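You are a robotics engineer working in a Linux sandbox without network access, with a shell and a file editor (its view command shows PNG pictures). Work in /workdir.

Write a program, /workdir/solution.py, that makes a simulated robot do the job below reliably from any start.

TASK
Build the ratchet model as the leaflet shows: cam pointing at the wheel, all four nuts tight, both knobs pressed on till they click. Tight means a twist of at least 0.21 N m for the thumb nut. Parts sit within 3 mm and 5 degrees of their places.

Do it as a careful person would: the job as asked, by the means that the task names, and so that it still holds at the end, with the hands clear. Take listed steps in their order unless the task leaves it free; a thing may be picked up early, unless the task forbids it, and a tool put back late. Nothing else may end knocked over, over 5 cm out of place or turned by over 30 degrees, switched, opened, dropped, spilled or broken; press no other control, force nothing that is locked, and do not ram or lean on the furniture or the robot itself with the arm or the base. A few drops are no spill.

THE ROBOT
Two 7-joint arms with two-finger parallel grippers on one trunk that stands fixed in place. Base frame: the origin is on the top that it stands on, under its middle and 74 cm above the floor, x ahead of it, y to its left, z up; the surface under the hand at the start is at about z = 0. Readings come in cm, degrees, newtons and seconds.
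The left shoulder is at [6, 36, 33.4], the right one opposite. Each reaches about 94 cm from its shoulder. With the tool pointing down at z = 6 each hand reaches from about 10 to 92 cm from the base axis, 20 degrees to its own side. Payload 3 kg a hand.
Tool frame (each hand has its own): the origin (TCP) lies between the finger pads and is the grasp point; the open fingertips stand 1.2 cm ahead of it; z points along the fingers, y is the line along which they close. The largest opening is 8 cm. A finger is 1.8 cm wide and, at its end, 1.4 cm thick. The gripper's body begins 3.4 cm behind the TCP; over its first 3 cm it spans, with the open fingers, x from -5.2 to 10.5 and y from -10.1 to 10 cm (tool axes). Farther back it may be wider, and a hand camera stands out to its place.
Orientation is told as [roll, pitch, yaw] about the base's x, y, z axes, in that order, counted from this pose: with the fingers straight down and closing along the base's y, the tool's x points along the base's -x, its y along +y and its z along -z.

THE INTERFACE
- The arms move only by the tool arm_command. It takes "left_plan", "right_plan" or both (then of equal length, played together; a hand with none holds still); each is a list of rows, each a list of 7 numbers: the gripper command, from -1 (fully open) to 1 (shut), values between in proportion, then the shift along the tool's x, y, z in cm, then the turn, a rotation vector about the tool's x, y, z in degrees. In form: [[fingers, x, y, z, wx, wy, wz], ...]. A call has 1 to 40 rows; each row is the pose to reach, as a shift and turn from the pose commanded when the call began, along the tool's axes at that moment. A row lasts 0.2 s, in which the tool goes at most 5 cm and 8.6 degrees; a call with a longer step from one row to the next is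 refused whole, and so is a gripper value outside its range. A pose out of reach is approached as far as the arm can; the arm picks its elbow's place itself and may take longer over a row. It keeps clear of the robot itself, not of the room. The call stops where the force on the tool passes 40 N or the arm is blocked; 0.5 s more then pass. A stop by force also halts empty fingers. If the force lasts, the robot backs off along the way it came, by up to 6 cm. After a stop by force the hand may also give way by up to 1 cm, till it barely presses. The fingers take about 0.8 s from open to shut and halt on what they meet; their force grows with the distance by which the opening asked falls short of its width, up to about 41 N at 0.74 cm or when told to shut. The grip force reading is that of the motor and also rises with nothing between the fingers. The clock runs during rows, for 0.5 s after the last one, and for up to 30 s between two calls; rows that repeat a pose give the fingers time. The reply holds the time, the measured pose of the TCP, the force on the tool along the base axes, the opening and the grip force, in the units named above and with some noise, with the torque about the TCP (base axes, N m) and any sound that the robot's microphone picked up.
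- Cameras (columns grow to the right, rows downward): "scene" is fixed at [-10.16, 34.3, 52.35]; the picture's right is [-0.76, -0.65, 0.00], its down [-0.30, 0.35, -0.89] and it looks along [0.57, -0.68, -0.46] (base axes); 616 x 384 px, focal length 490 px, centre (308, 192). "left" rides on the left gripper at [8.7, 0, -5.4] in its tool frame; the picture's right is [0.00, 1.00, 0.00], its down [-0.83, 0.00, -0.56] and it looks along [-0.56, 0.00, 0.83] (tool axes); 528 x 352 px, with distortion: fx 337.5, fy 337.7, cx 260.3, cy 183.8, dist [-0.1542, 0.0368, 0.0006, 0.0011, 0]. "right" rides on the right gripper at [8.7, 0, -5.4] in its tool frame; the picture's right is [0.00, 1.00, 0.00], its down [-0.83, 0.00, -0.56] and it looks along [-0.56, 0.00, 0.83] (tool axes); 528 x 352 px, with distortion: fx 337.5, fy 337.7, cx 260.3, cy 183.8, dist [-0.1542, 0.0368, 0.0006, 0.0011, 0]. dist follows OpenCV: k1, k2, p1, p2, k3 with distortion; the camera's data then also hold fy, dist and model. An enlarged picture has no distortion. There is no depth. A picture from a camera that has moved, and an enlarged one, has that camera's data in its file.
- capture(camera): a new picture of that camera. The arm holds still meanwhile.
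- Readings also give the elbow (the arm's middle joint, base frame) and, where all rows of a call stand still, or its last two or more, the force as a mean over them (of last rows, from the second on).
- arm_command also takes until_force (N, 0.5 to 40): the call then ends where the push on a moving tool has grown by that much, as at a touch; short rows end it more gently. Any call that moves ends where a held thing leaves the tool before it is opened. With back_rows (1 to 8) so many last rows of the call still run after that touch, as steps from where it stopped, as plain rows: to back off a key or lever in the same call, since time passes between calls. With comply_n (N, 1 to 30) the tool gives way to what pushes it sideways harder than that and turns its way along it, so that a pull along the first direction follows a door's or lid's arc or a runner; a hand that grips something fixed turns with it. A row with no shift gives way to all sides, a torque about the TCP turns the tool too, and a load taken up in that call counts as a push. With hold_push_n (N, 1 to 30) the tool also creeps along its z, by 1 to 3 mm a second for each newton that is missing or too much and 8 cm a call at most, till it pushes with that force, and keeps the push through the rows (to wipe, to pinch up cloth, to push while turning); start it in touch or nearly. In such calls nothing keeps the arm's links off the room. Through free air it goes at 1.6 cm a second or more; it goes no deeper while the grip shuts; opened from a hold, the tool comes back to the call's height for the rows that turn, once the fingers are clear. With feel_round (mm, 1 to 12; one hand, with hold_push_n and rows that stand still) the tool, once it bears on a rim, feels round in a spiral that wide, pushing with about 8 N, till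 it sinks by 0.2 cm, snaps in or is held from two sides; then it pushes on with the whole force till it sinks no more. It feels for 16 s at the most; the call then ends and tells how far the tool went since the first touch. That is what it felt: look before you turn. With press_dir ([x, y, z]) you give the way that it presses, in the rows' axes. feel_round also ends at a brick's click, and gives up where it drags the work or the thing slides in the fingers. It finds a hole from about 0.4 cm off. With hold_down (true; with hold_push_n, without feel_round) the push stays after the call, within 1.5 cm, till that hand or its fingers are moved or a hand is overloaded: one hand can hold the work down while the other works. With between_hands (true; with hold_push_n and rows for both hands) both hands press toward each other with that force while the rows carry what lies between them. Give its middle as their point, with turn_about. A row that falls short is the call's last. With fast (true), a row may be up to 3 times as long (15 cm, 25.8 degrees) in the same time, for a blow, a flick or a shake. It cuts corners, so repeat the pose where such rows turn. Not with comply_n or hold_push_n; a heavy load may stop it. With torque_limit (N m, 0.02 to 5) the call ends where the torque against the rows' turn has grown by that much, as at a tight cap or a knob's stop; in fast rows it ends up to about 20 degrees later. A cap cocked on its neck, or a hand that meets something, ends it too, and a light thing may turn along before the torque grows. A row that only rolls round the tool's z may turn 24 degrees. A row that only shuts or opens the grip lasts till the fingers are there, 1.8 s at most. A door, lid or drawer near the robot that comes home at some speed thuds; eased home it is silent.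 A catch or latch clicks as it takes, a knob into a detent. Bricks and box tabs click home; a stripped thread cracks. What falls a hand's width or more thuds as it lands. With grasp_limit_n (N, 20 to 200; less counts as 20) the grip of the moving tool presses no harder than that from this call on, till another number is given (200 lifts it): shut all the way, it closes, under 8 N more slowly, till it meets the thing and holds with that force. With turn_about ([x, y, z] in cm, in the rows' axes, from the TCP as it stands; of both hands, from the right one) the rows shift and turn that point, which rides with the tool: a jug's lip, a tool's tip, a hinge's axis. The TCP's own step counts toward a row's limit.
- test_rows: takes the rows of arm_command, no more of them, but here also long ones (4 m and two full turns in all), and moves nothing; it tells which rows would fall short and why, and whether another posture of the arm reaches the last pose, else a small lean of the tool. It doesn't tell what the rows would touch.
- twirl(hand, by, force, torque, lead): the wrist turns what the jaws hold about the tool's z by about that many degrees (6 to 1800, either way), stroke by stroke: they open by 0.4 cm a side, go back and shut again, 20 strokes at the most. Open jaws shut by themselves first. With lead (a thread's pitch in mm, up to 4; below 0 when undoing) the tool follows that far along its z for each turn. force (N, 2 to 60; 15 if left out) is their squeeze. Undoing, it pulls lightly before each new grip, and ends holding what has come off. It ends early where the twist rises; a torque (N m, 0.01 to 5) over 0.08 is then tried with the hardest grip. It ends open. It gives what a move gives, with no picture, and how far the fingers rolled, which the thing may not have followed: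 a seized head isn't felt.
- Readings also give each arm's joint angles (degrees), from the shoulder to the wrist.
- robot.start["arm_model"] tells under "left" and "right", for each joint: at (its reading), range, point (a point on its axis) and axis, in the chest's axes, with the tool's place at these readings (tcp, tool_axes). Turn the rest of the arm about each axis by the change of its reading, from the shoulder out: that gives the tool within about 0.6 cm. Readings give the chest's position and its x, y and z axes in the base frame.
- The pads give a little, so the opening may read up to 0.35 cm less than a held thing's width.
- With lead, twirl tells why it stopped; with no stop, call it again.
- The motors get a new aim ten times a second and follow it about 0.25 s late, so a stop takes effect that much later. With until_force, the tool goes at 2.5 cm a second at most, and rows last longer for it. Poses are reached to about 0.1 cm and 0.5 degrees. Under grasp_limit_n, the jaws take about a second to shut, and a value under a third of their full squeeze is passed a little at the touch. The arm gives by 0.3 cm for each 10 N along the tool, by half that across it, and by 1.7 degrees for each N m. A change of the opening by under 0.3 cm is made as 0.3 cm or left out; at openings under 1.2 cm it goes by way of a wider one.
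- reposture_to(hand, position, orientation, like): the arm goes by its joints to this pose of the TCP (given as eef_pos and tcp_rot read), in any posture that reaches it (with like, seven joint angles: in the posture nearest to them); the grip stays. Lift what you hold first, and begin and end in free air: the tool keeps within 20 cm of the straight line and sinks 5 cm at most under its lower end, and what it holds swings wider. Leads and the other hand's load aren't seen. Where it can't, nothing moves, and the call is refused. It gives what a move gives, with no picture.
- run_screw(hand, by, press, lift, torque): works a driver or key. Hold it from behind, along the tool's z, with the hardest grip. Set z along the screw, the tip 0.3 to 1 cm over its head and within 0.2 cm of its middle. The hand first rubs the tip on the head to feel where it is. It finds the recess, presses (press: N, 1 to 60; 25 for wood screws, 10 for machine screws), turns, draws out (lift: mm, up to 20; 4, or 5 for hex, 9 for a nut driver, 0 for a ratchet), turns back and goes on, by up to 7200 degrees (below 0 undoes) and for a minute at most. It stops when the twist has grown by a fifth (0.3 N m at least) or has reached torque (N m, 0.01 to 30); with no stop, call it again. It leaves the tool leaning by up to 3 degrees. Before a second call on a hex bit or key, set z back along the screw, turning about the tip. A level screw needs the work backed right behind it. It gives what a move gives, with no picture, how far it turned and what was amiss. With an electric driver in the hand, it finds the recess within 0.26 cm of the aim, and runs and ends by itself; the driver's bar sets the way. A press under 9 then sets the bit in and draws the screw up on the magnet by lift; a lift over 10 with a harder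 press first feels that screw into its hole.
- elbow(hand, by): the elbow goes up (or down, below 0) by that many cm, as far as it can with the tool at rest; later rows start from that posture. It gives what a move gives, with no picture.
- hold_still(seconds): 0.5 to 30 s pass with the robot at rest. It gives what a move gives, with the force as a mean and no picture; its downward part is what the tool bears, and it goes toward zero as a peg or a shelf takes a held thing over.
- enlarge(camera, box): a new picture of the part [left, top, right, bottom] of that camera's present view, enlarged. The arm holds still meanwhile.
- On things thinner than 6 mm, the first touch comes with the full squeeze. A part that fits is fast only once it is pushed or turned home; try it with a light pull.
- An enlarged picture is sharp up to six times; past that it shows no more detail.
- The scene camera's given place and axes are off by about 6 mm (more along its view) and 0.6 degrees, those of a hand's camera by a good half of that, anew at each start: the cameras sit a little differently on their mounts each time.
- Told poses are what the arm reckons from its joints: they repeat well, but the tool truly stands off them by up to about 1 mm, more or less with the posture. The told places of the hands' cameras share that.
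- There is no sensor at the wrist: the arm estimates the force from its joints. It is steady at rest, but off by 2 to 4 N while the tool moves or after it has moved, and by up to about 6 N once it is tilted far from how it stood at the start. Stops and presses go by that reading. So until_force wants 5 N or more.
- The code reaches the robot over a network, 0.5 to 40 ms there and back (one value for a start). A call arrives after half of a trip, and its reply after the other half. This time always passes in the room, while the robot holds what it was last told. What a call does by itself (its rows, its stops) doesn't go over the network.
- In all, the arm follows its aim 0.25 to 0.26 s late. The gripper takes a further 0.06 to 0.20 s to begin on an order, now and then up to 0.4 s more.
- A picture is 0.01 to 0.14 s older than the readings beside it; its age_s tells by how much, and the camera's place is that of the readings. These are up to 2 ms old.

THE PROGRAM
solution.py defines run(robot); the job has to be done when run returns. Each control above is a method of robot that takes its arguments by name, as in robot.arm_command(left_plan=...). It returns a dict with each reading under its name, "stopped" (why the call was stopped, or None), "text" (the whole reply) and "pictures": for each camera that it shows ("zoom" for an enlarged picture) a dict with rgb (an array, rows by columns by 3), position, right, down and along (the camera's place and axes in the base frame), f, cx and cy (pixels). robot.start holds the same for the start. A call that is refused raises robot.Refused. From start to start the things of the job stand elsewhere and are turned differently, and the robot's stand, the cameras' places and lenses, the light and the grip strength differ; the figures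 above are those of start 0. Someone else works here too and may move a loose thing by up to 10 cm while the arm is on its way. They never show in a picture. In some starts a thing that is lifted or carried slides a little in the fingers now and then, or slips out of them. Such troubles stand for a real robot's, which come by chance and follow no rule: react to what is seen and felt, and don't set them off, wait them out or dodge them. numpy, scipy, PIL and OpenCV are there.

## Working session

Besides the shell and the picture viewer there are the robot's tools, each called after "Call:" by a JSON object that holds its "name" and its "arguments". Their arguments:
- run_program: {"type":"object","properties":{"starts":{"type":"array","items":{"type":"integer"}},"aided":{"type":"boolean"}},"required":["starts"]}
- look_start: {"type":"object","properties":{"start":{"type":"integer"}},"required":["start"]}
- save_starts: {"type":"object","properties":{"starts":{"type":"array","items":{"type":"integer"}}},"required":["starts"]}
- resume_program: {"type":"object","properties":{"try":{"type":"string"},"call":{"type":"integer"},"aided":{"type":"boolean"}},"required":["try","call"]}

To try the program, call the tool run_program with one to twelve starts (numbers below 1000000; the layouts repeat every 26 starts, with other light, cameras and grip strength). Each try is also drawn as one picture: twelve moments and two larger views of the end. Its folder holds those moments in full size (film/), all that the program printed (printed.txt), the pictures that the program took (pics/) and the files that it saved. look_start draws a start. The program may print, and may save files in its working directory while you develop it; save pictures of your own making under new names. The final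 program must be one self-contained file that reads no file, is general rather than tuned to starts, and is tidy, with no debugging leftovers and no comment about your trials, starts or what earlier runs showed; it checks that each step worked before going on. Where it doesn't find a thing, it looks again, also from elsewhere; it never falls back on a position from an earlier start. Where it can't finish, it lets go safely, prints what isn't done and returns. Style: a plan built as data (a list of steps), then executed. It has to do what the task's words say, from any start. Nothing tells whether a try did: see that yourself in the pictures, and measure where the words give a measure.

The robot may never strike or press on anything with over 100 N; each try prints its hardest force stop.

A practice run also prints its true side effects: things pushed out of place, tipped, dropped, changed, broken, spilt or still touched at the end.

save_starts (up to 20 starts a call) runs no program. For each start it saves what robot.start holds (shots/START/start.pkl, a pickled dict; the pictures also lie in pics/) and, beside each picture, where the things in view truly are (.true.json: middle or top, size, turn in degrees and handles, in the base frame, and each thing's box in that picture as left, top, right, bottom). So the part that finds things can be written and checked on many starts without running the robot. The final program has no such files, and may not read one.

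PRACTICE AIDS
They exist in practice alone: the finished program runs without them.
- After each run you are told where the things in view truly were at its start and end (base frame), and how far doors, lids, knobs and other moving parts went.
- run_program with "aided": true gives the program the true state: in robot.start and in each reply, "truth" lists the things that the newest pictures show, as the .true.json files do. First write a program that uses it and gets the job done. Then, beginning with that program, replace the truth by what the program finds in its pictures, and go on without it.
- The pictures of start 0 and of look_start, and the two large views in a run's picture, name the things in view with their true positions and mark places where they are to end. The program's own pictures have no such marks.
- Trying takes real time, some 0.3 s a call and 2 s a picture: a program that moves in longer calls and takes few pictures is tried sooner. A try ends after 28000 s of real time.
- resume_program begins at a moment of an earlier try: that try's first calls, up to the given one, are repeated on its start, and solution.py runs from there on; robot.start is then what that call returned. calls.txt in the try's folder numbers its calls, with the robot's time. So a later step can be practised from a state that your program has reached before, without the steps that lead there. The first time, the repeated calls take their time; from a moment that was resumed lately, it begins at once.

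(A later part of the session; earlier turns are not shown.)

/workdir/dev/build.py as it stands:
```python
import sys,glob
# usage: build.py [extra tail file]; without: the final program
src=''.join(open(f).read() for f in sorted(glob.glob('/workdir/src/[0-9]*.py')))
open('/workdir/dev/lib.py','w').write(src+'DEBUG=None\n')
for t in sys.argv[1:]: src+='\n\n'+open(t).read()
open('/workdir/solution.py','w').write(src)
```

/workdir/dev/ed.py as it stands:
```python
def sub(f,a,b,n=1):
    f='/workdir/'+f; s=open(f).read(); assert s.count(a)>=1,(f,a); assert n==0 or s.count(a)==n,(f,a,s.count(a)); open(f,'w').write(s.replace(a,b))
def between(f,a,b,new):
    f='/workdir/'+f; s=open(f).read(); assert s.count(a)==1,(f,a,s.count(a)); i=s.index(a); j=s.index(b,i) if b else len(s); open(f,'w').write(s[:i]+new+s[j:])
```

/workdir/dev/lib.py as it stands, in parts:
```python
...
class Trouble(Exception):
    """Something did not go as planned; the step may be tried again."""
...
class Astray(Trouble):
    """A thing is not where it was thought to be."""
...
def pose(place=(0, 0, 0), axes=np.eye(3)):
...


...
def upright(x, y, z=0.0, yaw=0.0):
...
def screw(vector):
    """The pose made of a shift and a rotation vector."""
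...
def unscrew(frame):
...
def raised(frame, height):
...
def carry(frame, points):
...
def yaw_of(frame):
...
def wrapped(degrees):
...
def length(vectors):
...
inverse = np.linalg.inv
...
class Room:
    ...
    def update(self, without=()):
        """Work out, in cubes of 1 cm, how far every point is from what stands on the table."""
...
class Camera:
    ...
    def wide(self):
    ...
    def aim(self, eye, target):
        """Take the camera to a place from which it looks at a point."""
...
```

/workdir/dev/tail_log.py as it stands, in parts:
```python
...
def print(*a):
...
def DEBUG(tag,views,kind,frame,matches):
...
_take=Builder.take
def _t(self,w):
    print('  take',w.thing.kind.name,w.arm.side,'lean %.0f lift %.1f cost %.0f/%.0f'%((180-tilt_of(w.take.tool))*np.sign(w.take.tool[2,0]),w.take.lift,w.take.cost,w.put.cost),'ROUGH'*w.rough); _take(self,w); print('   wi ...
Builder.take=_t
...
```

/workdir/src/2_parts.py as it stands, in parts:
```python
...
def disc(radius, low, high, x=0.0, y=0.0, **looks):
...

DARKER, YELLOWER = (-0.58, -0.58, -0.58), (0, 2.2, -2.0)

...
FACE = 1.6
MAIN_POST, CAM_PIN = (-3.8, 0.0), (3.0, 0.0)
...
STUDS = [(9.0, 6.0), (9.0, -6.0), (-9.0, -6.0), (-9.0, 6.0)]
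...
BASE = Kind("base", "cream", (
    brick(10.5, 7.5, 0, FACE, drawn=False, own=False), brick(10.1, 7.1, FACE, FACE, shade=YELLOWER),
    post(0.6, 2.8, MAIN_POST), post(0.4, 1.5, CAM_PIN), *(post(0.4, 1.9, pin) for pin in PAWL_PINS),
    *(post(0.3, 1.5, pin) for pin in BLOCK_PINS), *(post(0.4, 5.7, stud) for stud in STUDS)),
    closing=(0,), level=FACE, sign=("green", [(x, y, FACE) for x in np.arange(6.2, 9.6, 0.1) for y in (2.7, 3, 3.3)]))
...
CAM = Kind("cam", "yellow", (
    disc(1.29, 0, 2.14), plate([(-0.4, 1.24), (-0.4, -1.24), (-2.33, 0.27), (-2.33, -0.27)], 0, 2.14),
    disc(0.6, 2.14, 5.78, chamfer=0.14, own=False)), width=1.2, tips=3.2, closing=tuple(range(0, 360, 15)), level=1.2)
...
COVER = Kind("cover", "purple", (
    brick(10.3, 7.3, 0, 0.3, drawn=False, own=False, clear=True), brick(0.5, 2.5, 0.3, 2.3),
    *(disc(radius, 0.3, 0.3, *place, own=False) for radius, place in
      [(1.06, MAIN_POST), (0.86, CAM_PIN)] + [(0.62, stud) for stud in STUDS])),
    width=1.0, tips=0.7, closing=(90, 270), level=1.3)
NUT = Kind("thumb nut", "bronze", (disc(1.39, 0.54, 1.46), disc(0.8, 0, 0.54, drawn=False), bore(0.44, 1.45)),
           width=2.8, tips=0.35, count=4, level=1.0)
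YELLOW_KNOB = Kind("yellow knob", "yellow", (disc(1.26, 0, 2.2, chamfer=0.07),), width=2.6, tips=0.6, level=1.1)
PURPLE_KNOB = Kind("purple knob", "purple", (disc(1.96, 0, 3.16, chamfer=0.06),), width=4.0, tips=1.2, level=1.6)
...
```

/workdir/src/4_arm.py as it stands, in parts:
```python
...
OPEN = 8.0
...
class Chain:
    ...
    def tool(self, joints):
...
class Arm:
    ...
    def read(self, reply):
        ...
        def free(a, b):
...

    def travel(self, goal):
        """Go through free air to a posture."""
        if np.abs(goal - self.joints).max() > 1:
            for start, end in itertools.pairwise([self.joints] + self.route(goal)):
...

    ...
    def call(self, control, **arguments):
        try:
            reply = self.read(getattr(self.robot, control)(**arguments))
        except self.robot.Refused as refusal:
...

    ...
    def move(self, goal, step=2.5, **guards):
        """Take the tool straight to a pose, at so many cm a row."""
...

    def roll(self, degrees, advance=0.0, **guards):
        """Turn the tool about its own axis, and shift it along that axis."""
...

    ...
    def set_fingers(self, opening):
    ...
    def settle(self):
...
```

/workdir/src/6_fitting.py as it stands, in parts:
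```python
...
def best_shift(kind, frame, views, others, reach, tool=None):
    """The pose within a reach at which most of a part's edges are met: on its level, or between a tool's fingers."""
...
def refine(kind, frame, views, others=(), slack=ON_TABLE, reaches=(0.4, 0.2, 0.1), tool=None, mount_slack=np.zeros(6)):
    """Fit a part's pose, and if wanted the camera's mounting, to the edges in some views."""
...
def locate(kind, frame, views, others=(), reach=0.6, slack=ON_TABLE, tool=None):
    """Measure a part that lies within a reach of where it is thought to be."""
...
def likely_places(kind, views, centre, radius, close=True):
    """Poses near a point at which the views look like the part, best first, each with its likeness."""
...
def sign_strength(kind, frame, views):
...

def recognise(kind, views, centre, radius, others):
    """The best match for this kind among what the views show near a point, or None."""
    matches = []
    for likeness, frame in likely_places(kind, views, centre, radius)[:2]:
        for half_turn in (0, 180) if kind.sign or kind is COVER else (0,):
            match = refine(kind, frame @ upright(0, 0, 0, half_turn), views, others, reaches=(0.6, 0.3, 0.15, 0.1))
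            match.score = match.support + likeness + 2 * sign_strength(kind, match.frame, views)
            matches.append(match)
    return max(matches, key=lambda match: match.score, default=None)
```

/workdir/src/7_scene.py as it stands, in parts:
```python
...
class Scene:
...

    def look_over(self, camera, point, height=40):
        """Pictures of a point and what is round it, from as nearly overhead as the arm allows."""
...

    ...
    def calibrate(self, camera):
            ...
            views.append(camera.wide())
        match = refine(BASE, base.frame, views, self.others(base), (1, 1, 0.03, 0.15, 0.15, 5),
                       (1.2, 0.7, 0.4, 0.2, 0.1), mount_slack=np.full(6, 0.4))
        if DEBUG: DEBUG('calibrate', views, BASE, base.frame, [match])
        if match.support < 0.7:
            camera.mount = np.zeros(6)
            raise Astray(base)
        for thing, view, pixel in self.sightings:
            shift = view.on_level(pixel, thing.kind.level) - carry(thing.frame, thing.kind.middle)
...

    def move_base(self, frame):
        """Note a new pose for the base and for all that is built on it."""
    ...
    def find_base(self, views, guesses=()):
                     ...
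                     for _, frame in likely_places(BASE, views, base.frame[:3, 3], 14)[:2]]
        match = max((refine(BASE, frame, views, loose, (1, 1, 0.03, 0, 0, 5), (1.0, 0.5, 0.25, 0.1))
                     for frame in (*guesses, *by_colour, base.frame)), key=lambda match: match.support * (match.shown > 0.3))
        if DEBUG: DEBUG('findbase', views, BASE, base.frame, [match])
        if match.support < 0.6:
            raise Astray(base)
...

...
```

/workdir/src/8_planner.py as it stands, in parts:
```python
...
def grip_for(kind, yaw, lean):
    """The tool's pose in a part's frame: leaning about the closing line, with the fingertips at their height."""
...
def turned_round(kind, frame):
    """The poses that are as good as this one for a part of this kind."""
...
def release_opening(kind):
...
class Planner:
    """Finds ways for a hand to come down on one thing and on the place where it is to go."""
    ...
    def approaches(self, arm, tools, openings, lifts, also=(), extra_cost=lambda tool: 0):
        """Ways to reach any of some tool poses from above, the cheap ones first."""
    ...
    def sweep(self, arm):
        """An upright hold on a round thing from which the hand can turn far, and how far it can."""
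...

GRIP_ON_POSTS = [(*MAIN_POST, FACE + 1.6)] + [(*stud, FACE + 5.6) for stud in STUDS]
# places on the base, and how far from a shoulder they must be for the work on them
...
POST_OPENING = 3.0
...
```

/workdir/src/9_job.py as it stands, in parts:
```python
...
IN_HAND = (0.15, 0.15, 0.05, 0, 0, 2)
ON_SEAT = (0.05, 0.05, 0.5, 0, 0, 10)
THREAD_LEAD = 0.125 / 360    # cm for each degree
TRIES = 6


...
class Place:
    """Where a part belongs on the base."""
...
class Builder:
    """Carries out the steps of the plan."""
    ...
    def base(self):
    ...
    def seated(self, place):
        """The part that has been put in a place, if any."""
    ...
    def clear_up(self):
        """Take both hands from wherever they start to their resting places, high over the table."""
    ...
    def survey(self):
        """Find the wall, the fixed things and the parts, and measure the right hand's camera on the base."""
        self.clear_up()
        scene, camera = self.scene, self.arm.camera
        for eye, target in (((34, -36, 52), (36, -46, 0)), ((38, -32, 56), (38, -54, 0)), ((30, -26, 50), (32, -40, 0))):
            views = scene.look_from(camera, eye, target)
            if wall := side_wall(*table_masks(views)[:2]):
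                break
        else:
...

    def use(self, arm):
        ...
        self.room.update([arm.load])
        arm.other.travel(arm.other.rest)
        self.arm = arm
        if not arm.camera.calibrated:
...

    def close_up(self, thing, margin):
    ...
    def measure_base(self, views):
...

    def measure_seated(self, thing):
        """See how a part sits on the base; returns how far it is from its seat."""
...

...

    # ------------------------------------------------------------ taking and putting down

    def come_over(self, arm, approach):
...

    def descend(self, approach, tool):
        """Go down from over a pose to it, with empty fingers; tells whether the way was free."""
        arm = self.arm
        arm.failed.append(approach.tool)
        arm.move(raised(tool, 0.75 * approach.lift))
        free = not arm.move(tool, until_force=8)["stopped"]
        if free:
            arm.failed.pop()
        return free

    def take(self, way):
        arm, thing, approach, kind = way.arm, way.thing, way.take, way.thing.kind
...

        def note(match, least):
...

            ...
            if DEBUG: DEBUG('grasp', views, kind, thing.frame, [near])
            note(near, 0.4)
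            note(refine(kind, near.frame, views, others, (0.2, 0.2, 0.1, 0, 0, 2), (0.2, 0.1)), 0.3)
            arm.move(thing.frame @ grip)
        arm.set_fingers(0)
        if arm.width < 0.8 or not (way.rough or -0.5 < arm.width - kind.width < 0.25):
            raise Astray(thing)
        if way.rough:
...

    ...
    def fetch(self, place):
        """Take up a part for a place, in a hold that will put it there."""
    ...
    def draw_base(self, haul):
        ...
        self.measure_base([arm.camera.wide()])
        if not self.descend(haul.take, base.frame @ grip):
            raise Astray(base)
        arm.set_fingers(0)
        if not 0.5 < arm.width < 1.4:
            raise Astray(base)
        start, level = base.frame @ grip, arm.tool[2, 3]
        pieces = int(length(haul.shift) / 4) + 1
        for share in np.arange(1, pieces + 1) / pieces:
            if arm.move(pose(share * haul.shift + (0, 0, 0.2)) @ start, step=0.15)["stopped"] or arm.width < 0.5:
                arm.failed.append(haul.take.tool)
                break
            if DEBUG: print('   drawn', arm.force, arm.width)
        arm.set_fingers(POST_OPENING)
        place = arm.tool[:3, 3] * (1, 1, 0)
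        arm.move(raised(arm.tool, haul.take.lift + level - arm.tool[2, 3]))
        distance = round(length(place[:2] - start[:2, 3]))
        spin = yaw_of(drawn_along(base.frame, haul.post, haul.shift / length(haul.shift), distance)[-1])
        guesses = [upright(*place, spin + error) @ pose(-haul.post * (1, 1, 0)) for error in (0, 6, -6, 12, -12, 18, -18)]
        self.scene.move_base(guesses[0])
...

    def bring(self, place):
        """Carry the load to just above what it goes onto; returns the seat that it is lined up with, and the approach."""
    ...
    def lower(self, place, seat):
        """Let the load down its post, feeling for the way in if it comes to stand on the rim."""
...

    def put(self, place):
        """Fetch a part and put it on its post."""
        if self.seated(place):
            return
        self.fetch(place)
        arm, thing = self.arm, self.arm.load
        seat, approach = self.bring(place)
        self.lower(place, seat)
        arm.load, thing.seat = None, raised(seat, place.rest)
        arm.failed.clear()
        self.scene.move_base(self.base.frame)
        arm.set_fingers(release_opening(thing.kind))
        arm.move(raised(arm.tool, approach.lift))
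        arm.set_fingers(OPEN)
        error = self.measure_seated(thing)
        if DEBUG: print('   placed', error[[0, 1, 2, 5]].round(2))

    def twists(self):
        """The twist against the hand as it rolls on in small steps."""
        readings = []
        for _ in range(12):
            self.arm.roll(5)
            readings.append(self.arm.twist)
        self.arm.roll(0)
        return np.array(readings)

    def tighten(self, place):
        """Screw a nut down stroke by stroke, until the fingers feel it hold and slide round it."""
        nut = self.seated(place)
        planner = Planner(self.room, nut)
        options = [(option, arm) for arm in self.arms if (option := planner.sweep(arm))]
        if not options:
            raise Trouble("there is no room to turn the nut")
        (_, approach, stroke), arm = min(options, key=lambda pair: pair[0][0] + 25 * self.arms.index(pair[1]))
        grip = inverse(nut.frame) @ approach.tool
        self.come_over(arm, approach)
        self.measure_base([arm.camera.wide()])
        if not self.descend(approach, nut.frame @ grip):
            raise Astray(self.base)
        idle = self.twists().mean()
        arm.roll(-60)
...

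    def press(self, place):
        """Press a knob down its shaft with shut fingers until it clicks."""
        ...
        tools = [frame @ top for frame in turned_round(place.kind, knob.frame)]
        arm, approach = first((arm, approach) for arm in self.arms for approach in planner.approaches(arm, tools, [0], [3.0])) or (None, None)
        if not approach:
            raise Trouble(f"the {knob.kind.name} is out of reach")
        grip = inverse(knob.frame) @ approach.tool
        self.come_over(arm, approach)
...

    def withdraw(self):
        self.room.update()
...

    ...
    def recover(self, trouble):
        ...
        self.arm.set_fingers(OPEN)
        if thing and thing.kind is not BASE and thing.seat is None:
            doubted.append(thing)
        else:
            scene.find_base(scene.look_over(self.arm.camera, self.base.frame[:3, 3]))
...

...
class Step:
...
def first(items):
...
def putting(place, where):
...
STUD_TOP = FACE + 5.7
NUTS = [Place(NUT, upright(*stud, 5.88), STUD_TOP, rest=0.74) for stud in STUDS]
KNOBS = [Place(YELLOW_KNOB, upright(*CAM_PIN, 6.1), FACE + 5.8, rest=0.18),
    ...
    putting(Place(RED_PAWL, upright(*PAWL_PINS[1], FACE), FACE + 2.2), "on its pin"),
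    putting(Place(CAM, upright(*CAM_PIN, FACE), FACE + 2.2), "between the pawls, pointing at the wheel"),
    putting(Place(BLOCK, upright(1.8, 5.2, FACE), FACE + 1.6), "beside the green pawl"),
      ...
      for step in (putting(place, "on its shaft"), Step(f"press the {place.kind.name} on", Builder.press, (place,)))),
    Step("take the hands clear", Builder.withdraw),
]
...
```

```bash
cd /workdir/dev && cat > e1.py <<'E'
from ed import *
f='src/2_parts.py'
sub(f,'''(disc(1.26, 0, 2.2, chamfer=0.07),), width''','''(disc(1.29, 0, 2.16, chamfer=0.1, shade=GOLDEN),), width''')
sub(f,'''DARKER, YELLOWER = (-0.58, -0.58, -0.58), (0, 2.2, -2.0)''','''DARKER, YELLOWER, GOLDEN = (-0.58, -0.58, -0.58), (0, 2.2, -2.0), (1.2, 0.6, -1.8)''')
f='src/4_arm.py'
sub(f,'''            reply = self.read(getattr(self.robot, control)(**arguments))''','''            reply = self.other.read(self.read(getattr(self.robot, control)(**arguments)))''')
sub(f,'''    def travel(self, goal):
        """Go through free air to a posture."""
        if np.abs(goal - self.joints).max() > 1:''','''    def travel(self, goal, tolerance=1):
        """Go through free air to a posture."""
        if np.abs(goal - self.joints).max() > tolerance:''')
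sub(f,'''    def roll(self, degrees''','''    def shift(self, by, **options):
        return self.move(pose(by) @ self.tool, **options)

    def roll(self, degrees''')
f='src/6_fitting.py'
between(f,'def recognise',None,'''def recognise(kind, views, centre, radius, others):
    """The best match for this kind among what the views show near a point, or None."""
    matches = []
    for likeness, frame in likely_places(kind, views, centre, radius)[:2]:
        for yaw in {COVER: (0, 180, 12, 192, -12, 168)}.get(kind, (0, 180) if kind.sign else (0,)):
            start = frame @ upright(0, 0, 0, yaw)
            fits = [refine(kind, start, views, others, reaches=(0.6, 0.3, 0.15, 0.1))]
            if fits[0].support < 0.8:
                fits.append(locate(kind, start, views, others, 2.0 if kind is BASE else 0.8))
            for match in fits:
                match.score = match.support + likeness + 2 * sign_strength(kind, match.frame, views)
            matches += fits
    return max(matches, key=lambda match: match.score, default=None)
''')
f='src/7_scene.py'
sub(f,'''        match = refine(BASE, base.frame, views, self.others(base), (1, 1, 0.03, 0.15, 0.15, 5),
                       (1.2, 0.7, 0.4, 0.2, 0.1), mount_slack=np.full(6, 0.4))
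        if DEBUG: DEBUG('calibrate', views, BASE, base.frame, [match])
        if match.support < 0.7:
            camera.mount = np.zeros(6)
            raise Astray(base)
''','''        for start in (base.frame, best_shift(BASE, base.frame, views, self.others(base), 2.0)):
            match = refine(BASE, start, views, self.others(base), (1, 1, 0.03, 0.15, 0.15, 5),
                           (1.2, 0.7, 0.4, 0.2, 0.1), mount_slack=np.full(6, 0.4))
            if DEBUG: DEBUG('calibrate', views, BASE, base.frame, [match])
            if match.support > 0.75:
                break
            camera.mount = np.zeros(6)
        else:
            raise Astray(base)
''')
sub(f,'''    def look_over(self, camera, point, height=40):''','''    def look_over(self, camera, point, height=40):''')
sub(f,'''        match = max((refine(BASE, frame, views, loose, (1, 1, 0.03, 0, 0, 5), (1.0, 0.5, 0.25, 0.1))
                     for frame in (*guesses, *by_colour, base.frame)), key=lambda match: match.support * (match.shown > 0.3))
        if DEBUG: DEBUG('findbase', views, BASE, base.frame, [match])
        if match.support < 0.6:''','''        match = max((locate(BASE, frame, views, loose, 1.5) for frame in (*guesses, *by_colour, base.frame)),
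                    key=lambda match: match.support * (match.shown > 0.25))
        if DEBUG: DEBUG('findbase', views, BASE, base.frame, [match])
        if match.support < 0.65:''')
f='src/8_planner.py'
sub(f,'[(*stud, FACE + 5.6) for stud in STUDS]','[(*stud, FACE + 5.8) for stud in STUDS]')
f='src/9_job.py'
sub(f,'''ON_SEAT = (0.05, 0.05, 0.5, 0, 0, 10)''','''SLID_IN_HAND = (0.3, 0.08, 0.3, 0.5, 4, 1.5)
ON_SEAT = (0.05, 0.05, 0.5, 0, 0, 10)
HAUL_LIFT = 0.8    # the base slides evenly only while the corner that is drawn is eased off the table''')
sub(f,'''        self.clear_up()
        scene, camera = self.scene, self.arm.camera
''','''        scene, camera = self.scene, self.arm.camera
        if not scene.stations:
            self.clear_up()
        self.room.things, scene.sightings = [], []
''')
sub(f,'''        arm.other.travel(arm.other.rest)
        self.arm = arm''','''        arm.other.travel(arm.other.rest, tolerance=4)
        self.arm = arm''')
between(f,'    def measure_seated','    # ------------------------------------------------------------ taking','''    def measure_seated(self, thing, overhead=False):
        """See how a part sits on the base; returns how far it is from its seat."""
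        if overhead:
            self.scene.look_over(self.arm.camera, carry(thing.frame, thing.kind.middle), height=26)
        self.measure_base([self.arm.camera.wide()])
        views = [self.close_up(thing, 1.0)] + [self.arm.camera.wide() for _ in range(thing.kind is COVER)]
        others = self.scene.others(thing)
        match = max(refine(thing.kind, thing.frame, views, others, ON_SEAT),
                    locate(thing.kind, thing.frame, views, others, 0.5, ON_SEAT), key=lambda match: match.support)
        if DEBUG: DEBUG('placed', views, thing.kind, thing.frame, [match])
        error = unscrew(inverse(thing.frame) @ match.frame)
        if match.support > 0.45 and match.shown > 0.1 and length(error[:2]) < 0.3:
            return error
        if overhead:
            raise Astray(thing, "is not in its place")
        return self.measure_seated(thing, overhead=True)

    def check_hold(self):
        """See how the load sits in the fingers."""
        arm, thing = self.arm, self.arm.load
        views = [self.close_up(thing, 0.8)]
        match = locate(thing.kind, thing.frame, views, reach=0.3, slack=IN_HAND)
        if match.support < 0.7:
            slid = locate(thing.kind, thing.frame, views, reach=1.0, slack=SLID_IN_HAND, tool=arm.tool)
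            match = slid if slid.support > match.support + 0.25 else match
        if DEBUG: DEBUG('hold', views, thing.kind, thing.frame, [match])
        if match.support > 0.5:
            arm.grip, thing.frame = inverse(arm.tool) @ match.frame, match.frame

''')
between(f,'    def descend','    def take','''    def descend(self, approach, tool):
        """Go down from over a pose to it, with empty fingers; tells whether the way was free."""
        arm = self.arm
        arm.move(raised(tool, 0.75 * approach.lift))
        for force in (8, 9):
            if not arm.move(tool, until_force=force)["stopped"] or arm.tool[2, 3] < tool[2, 3] + 0.2:
                return True
        arm.failed.append(approach.tool)
        return False

''')
sub(f,'''            note(near, 0.4)
            note(refine(kind, near.frame, views, others, (0.2, 0.2, 0.1, 0, 0, 2), (0.2, 0.1)), 0.3)
''','''            start = near.frame if near.support > 0.4 else thing.frame
            note(refine(kind, start, views, others, (0.2, 0.2, 0.1, 0, 0, 2), (0.2, 0.1)), 0.3)
''')
sub(f,'''        if arm.width < 0.8 or not (way.rough or -0.5 < arm.width - kind.width < 0.25):
            raise Astray(thing)''','''        if DEBUG: print('   width', arm.width, arm.settle()[arm.side + '_finger_force'])
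        if arm.width < 0.7 or not (way.rough or -0.8 < arm.width - kind.width < 0.25):
            raise Astray(thing, "is not between the fingers")''')
between(f,'''        if not self.descend(haul.take, base.frame @ grip):''','''        distance = round(''','''        if not self.descend(haul.take, base.frame @ grip):
            raise Astray(base, "is in the hand's way")
        arm.set_fingers(0)
        if not 0.5 < arm.width < 1.4:
            raise Astray(base, "is not between the fingers")
        start, pieces = arm.tool, int(length(haul.shift) / 4) + 1
        arm.shift((0, 0, HAUL_LIFT), step=0.2)
        for _ in range(pieces):
            if arm.shift(haul.shift / pieces, step=0.15)["stopped"] or arm.width < 0.5:
                arm.failed.append(haul.take.tool)
                break
            if DEBUG: print('   drawn', arm.force, arm.width, (arm.tool - start)[:3, 3].round(1))
        else:
            arm.shift((0, 0, -HAUL_LIFT), step=0.2)
        arm.set_fingers(POST_OPENING)
        place = arm.tool[:3, 3] * (1, 1, 0)
        arm.shift((0, 0, haul.take.lift + start[2, 3] - arm.tool[2, 3]))
''')
sub(f,'for error in (0, 6, -6, 12, -12, 18, -18)]','for error in (0, 10, -10, 20, -20)]')
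between(f,'    def put(self, place):','    def press(self, place):','''    def put(self, place):
        """Fetch a part, put it on its post, and see that it sits well; if it does not, it counts as loose again."""
        thing = self.seated(place)
        if not thing:
            self.fetch(place)
            arm, thing = self.arm, self.arm.load
            seat, approach = self.bring(place)
            self.lower(place, seat)
            arm.load, thing.seat = None, raised(seat, place.rest)
            arm.failed.clear()
            self.scene.move_base(self.base.frame)
            arm.set_fingers(release_opening(thing.kind))
            arm.shift((0, 0, approach.lift))
            arm.set_fingers(OPEN)
        error = self.measure_seated(thing)
        if DEBUG: print('   placed', error[[0, 1, 2, 5]].round(2))
        if error[2] > 0.4 or (thing.kind.closing and abs(error[5]) > 3.5):
            thing.frame, thing.seat = thing.frame @ screw(error), None
            raise Trouble(f"the {thing.kind.name} does not sit well")

    def mean_twist(self):
        """The twist against the hand as it rolls on in small steps."""
        readings = []
        for _ in range(TEST_ROLL // 3):
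            self.arm.roll(3)
            readings.append(self.arm.twist)
        if DEBUG: print('   twists %.3f' % np.mean(readings), np.round(readings, 2))
        return np.mean(readings)

    def tighten(self, place):
        """Screw a nut down stroke by stroke, until it holds against the hardest grip and the fingers slide round it."""
        nut = self.seated(place)
        planner = Planner(self.room, nut)
        options = [(option, arm) for arm in self.arms if (option := planner.sweep(arm))]
        if not options:
            raise Trouble("there is no room to turn the nut")
        (_, approach, stroke), arm = min(options, key=lambda pair: pair[0][0] + 25 * self.arms.index(pair[1]))
        grip = inverse(nut.frame) @ approach.tool
        self.come_over(arm, approach)
        self.measure_base([arm.camera.wide()])
        if not self.descend(approach, nut.frame @ grip):
            raise Astray(self.base, "is in the hand's way")
        idle = self.mean_twist()
        arm.roll(-TEST_ROLL)
        to_go = (nut.seat[2, 3] - place.seat[2, 3]) / THREAD_LEAD
        while to_go > -1800:
            arm.move(nut.frame @ grip, step=0.3)
            start = arm.joints[6]
            arm.set_fingers(0)
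            if abs(arm.width - NUT.width) > 0.4:
                raise Astray(self.base, "has no nut between the fingers")
            if to_go < -OVERTURN and self.mean_twist() - idle > TIGHT_TWIST:
                break
            roll = min(stroke - (arm.joints[6] - start), max(to_go + OVERTURN + 20, 180 if to_go < -OVERTURN else 0))
            arm.roll(roll, 0.1 + np.clip(to_go, 0, roll) * THREAD_LEAD, torque_limit=0.8)
            to_go -= max(arm.joints[6] - start, 20)
            nut.seat = pose(place.seat[:3, 3] + (0, 0, max(to_go, 0) * THREAD_LEAD), nut.seat[:3, :3])
            self.scene.move_base(self.base.frame)
            if DEBUG: print('   stroke %.0f/%.0f togo %.0f z %.2f' % (arm.joints[6] - start, stroke, to_go, arm.tool[2, 3]), arm.force, arm.twist)
            arm.set_fingers(approach.opening)
            arm.roll(start - arm.joints[6], -0.1)
        else:
            raise Trouble("the nut does not come tight")
        arm.set_fingers(approach.opening)
        arm.shift((0, 0, approach.lift + place.rest))
        arm.set_fingers(OPEN)
        error = self.measure_seated(nut)
        if DEBUG: print('   nut home', error[[0, 1, 2]].round(2))
        if error[2] > 0.3:
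            nut.seat = raised(nut.seat, error[2])
            raise Trouble("the nut is not down on the cover")

''')
sub(f,'''TRIES = 6
''','''OVERTURN = 120    # how far a nut is turned past the end of its thread before it is tried
TEST_ROLL, TIGHT_TWIST = 60, 0.1    # degrees; N m that the arm still reads on average once the fingers have slid
TRIES = 6
''')
sub(f,'''    def withdraw(self):''','''    def aim(self, cam_place, knob_place):
        """See that the cam still points at the wheel; if not, turn it back by its knob."""
        cam, knob = self.seated(cam_place), self.seated(knob_place)
        for _ in range(5):
            self.room.update()
            error = self.measure_seated(cam, overhead=True)[5]
            if DEBUG: print('   cam off by %.1f' % error)
            if abs(error) < 2:
                return
            grip, planner = grip_for(knob.kind, 0, 0), Planner(self.room, knob)
            tools = [frame @ grip for frame in turned_round(knob.kind, knob.frame)]
            arm, approach = self.first_approach(planner, tools, knob.kind.width + 0.8, 4.0,
                                                lambda tool: 0.2 * abs(wrapped(yaw_of(tool) - yaw_of(tools[0]))))
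            grip = inverse(knob.frame) @ approach.tool
            self.come_over(arm, approach)
            self.measure_base([arm.camera.wide()])
            if not self.descend(approach, knob.frame @ grip):
                raise Astray(self.base, "is in the hand's way")
            arm.set_fingers(0)
            arm.roll(error)
            arm.set_fingers(approach.opening)
            arm.shift((0, 0, approach.lift))
            arm.set_fingers(OPEN)
        raise Trouble("the cam does not point at the wheel")

    def withdraw(self):''')
sub(f,'''        arm, approach = first((arm, approach) for arm in self.arms for approach in planner.approaches(arm, tools, [0], [3.0])) or (None, None)
        if not approach:
            raise Trouble(f"the {knob.kind.name} is out of reach")
''','''        arm, approach = self.first_approach(planner, tools, 0, 3.0)
''')
sub(f,'''    def descend(self, approach, tool):''','''    def first_approach(self, planner, tools, opening, lift, extra_cost=lambda tool: 0):
        for arm in self.arms:
            for approach in planner.approaches(arm, tools, [opening], [lift], extra_cost=extra_cost):
                return arm, approach
        raise Trouble(f"the {planner.kind.name} is out of reach")

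    def descend(self, approach, tool):''')
sub(f,'''NUTS = [Place(NUT''','''CAM_PLACE = Place(CAM, upright(*CAM_PIN, FACE), FACE + 2.2)
NUTS = [Place(NUT''')
sub(f,'''putting(Place(CAM, upright(*CAM_PIN, FACE), FACE + 2.2), "between''','''putting(CAM_PLACE, "between''')
sub(f,'''    Step("take the hands clear"''','''    Step("see that the cam points at the wheel", Builder.aim, (CAM_PLACE, KNOBS[0])),
    Step("take the hands clear"''')
sub(f,'''        if thing and thing.kind is not BASE and thing.seat is None:
            doubted.append(thing)
''','''        if thing and thing.kind is not BASE:
            thing.seat = None
            doubted.append(thing)
''')
sub('dev/tail_log.py',''',\'ROUGH\'*w.rough); _take(self,w); print('   width',w.arm.width)''',''','ROUGH'*w.rough); _take(self,w)''')
E
python3 e1.py && python3 build.py tail_log.py && grep -n "def recover" -A22 ../src/9_job.py
```

```text
465:    def recover(self, trouble):
466-        """Back off and bring what is known of the table up to date."""
467-        doubted, scene = self.back_off(), self.scene
468-        if not self.arm.camera.calibrated:
469-            self.use(self.arms[0])
470-        if not self.arm.camera.calibrated:
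471-            return
472-        thing = getattr(trouble, "thing", None)
473-        self.arm.set_fingers(OPEN)
474-        if thing and thing.kind is not BASE:
475-            thing.seat = None
476-            doubted.append(thing)
477-        else:
478-            scene.find_base(scene.look_over(self.arm.camera, self.base.frame[:3, 3]))
479-        for thing in doubted:
480-            scene.review(self.arm.camera, thing.frame[:3, 3], [thing])
481-            scene.search(self.arm.camera, thing.frame[:3, 3], [thing.kind])
482-
483-    def attempt(self, step):
484-        """Carry out a step, with several tries; returns the last trouble if it could not be done."""
485-        trouble = None
486-        for _ in range(TRIES):
487-            try:
```

```bash
cd /workdir/dev && cat > e1.py <<'E'
from ed import *
f='src/9_job.py'
sub(f,'''        if thing and thing.kind is not BASE:
            thing.seat = None
            doubted.append(thing)
''','''        if thing and thing.kind is not BASE and thing.seat is None:
            doubted.append(thing)
''')
sub(f,'''        error = self.measure_seated(thing)
        if DEBUG: print('   placed', error[[0, 1, 2, 5]].round(2))
''','''        try:
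            error = self.measure_seated(thing)
        except Astray as trouble:
            trouble.thing.seat = None
            raise
        if DEBUG: print('   placed', error[[0, 1, 2, 5]].round(2))
''')
E
python3 e1.py && python3 build.py tail_log.py && cd .. && python3 -c "import solution" && rm -f dbg.txt
```

```text
(no output)
```

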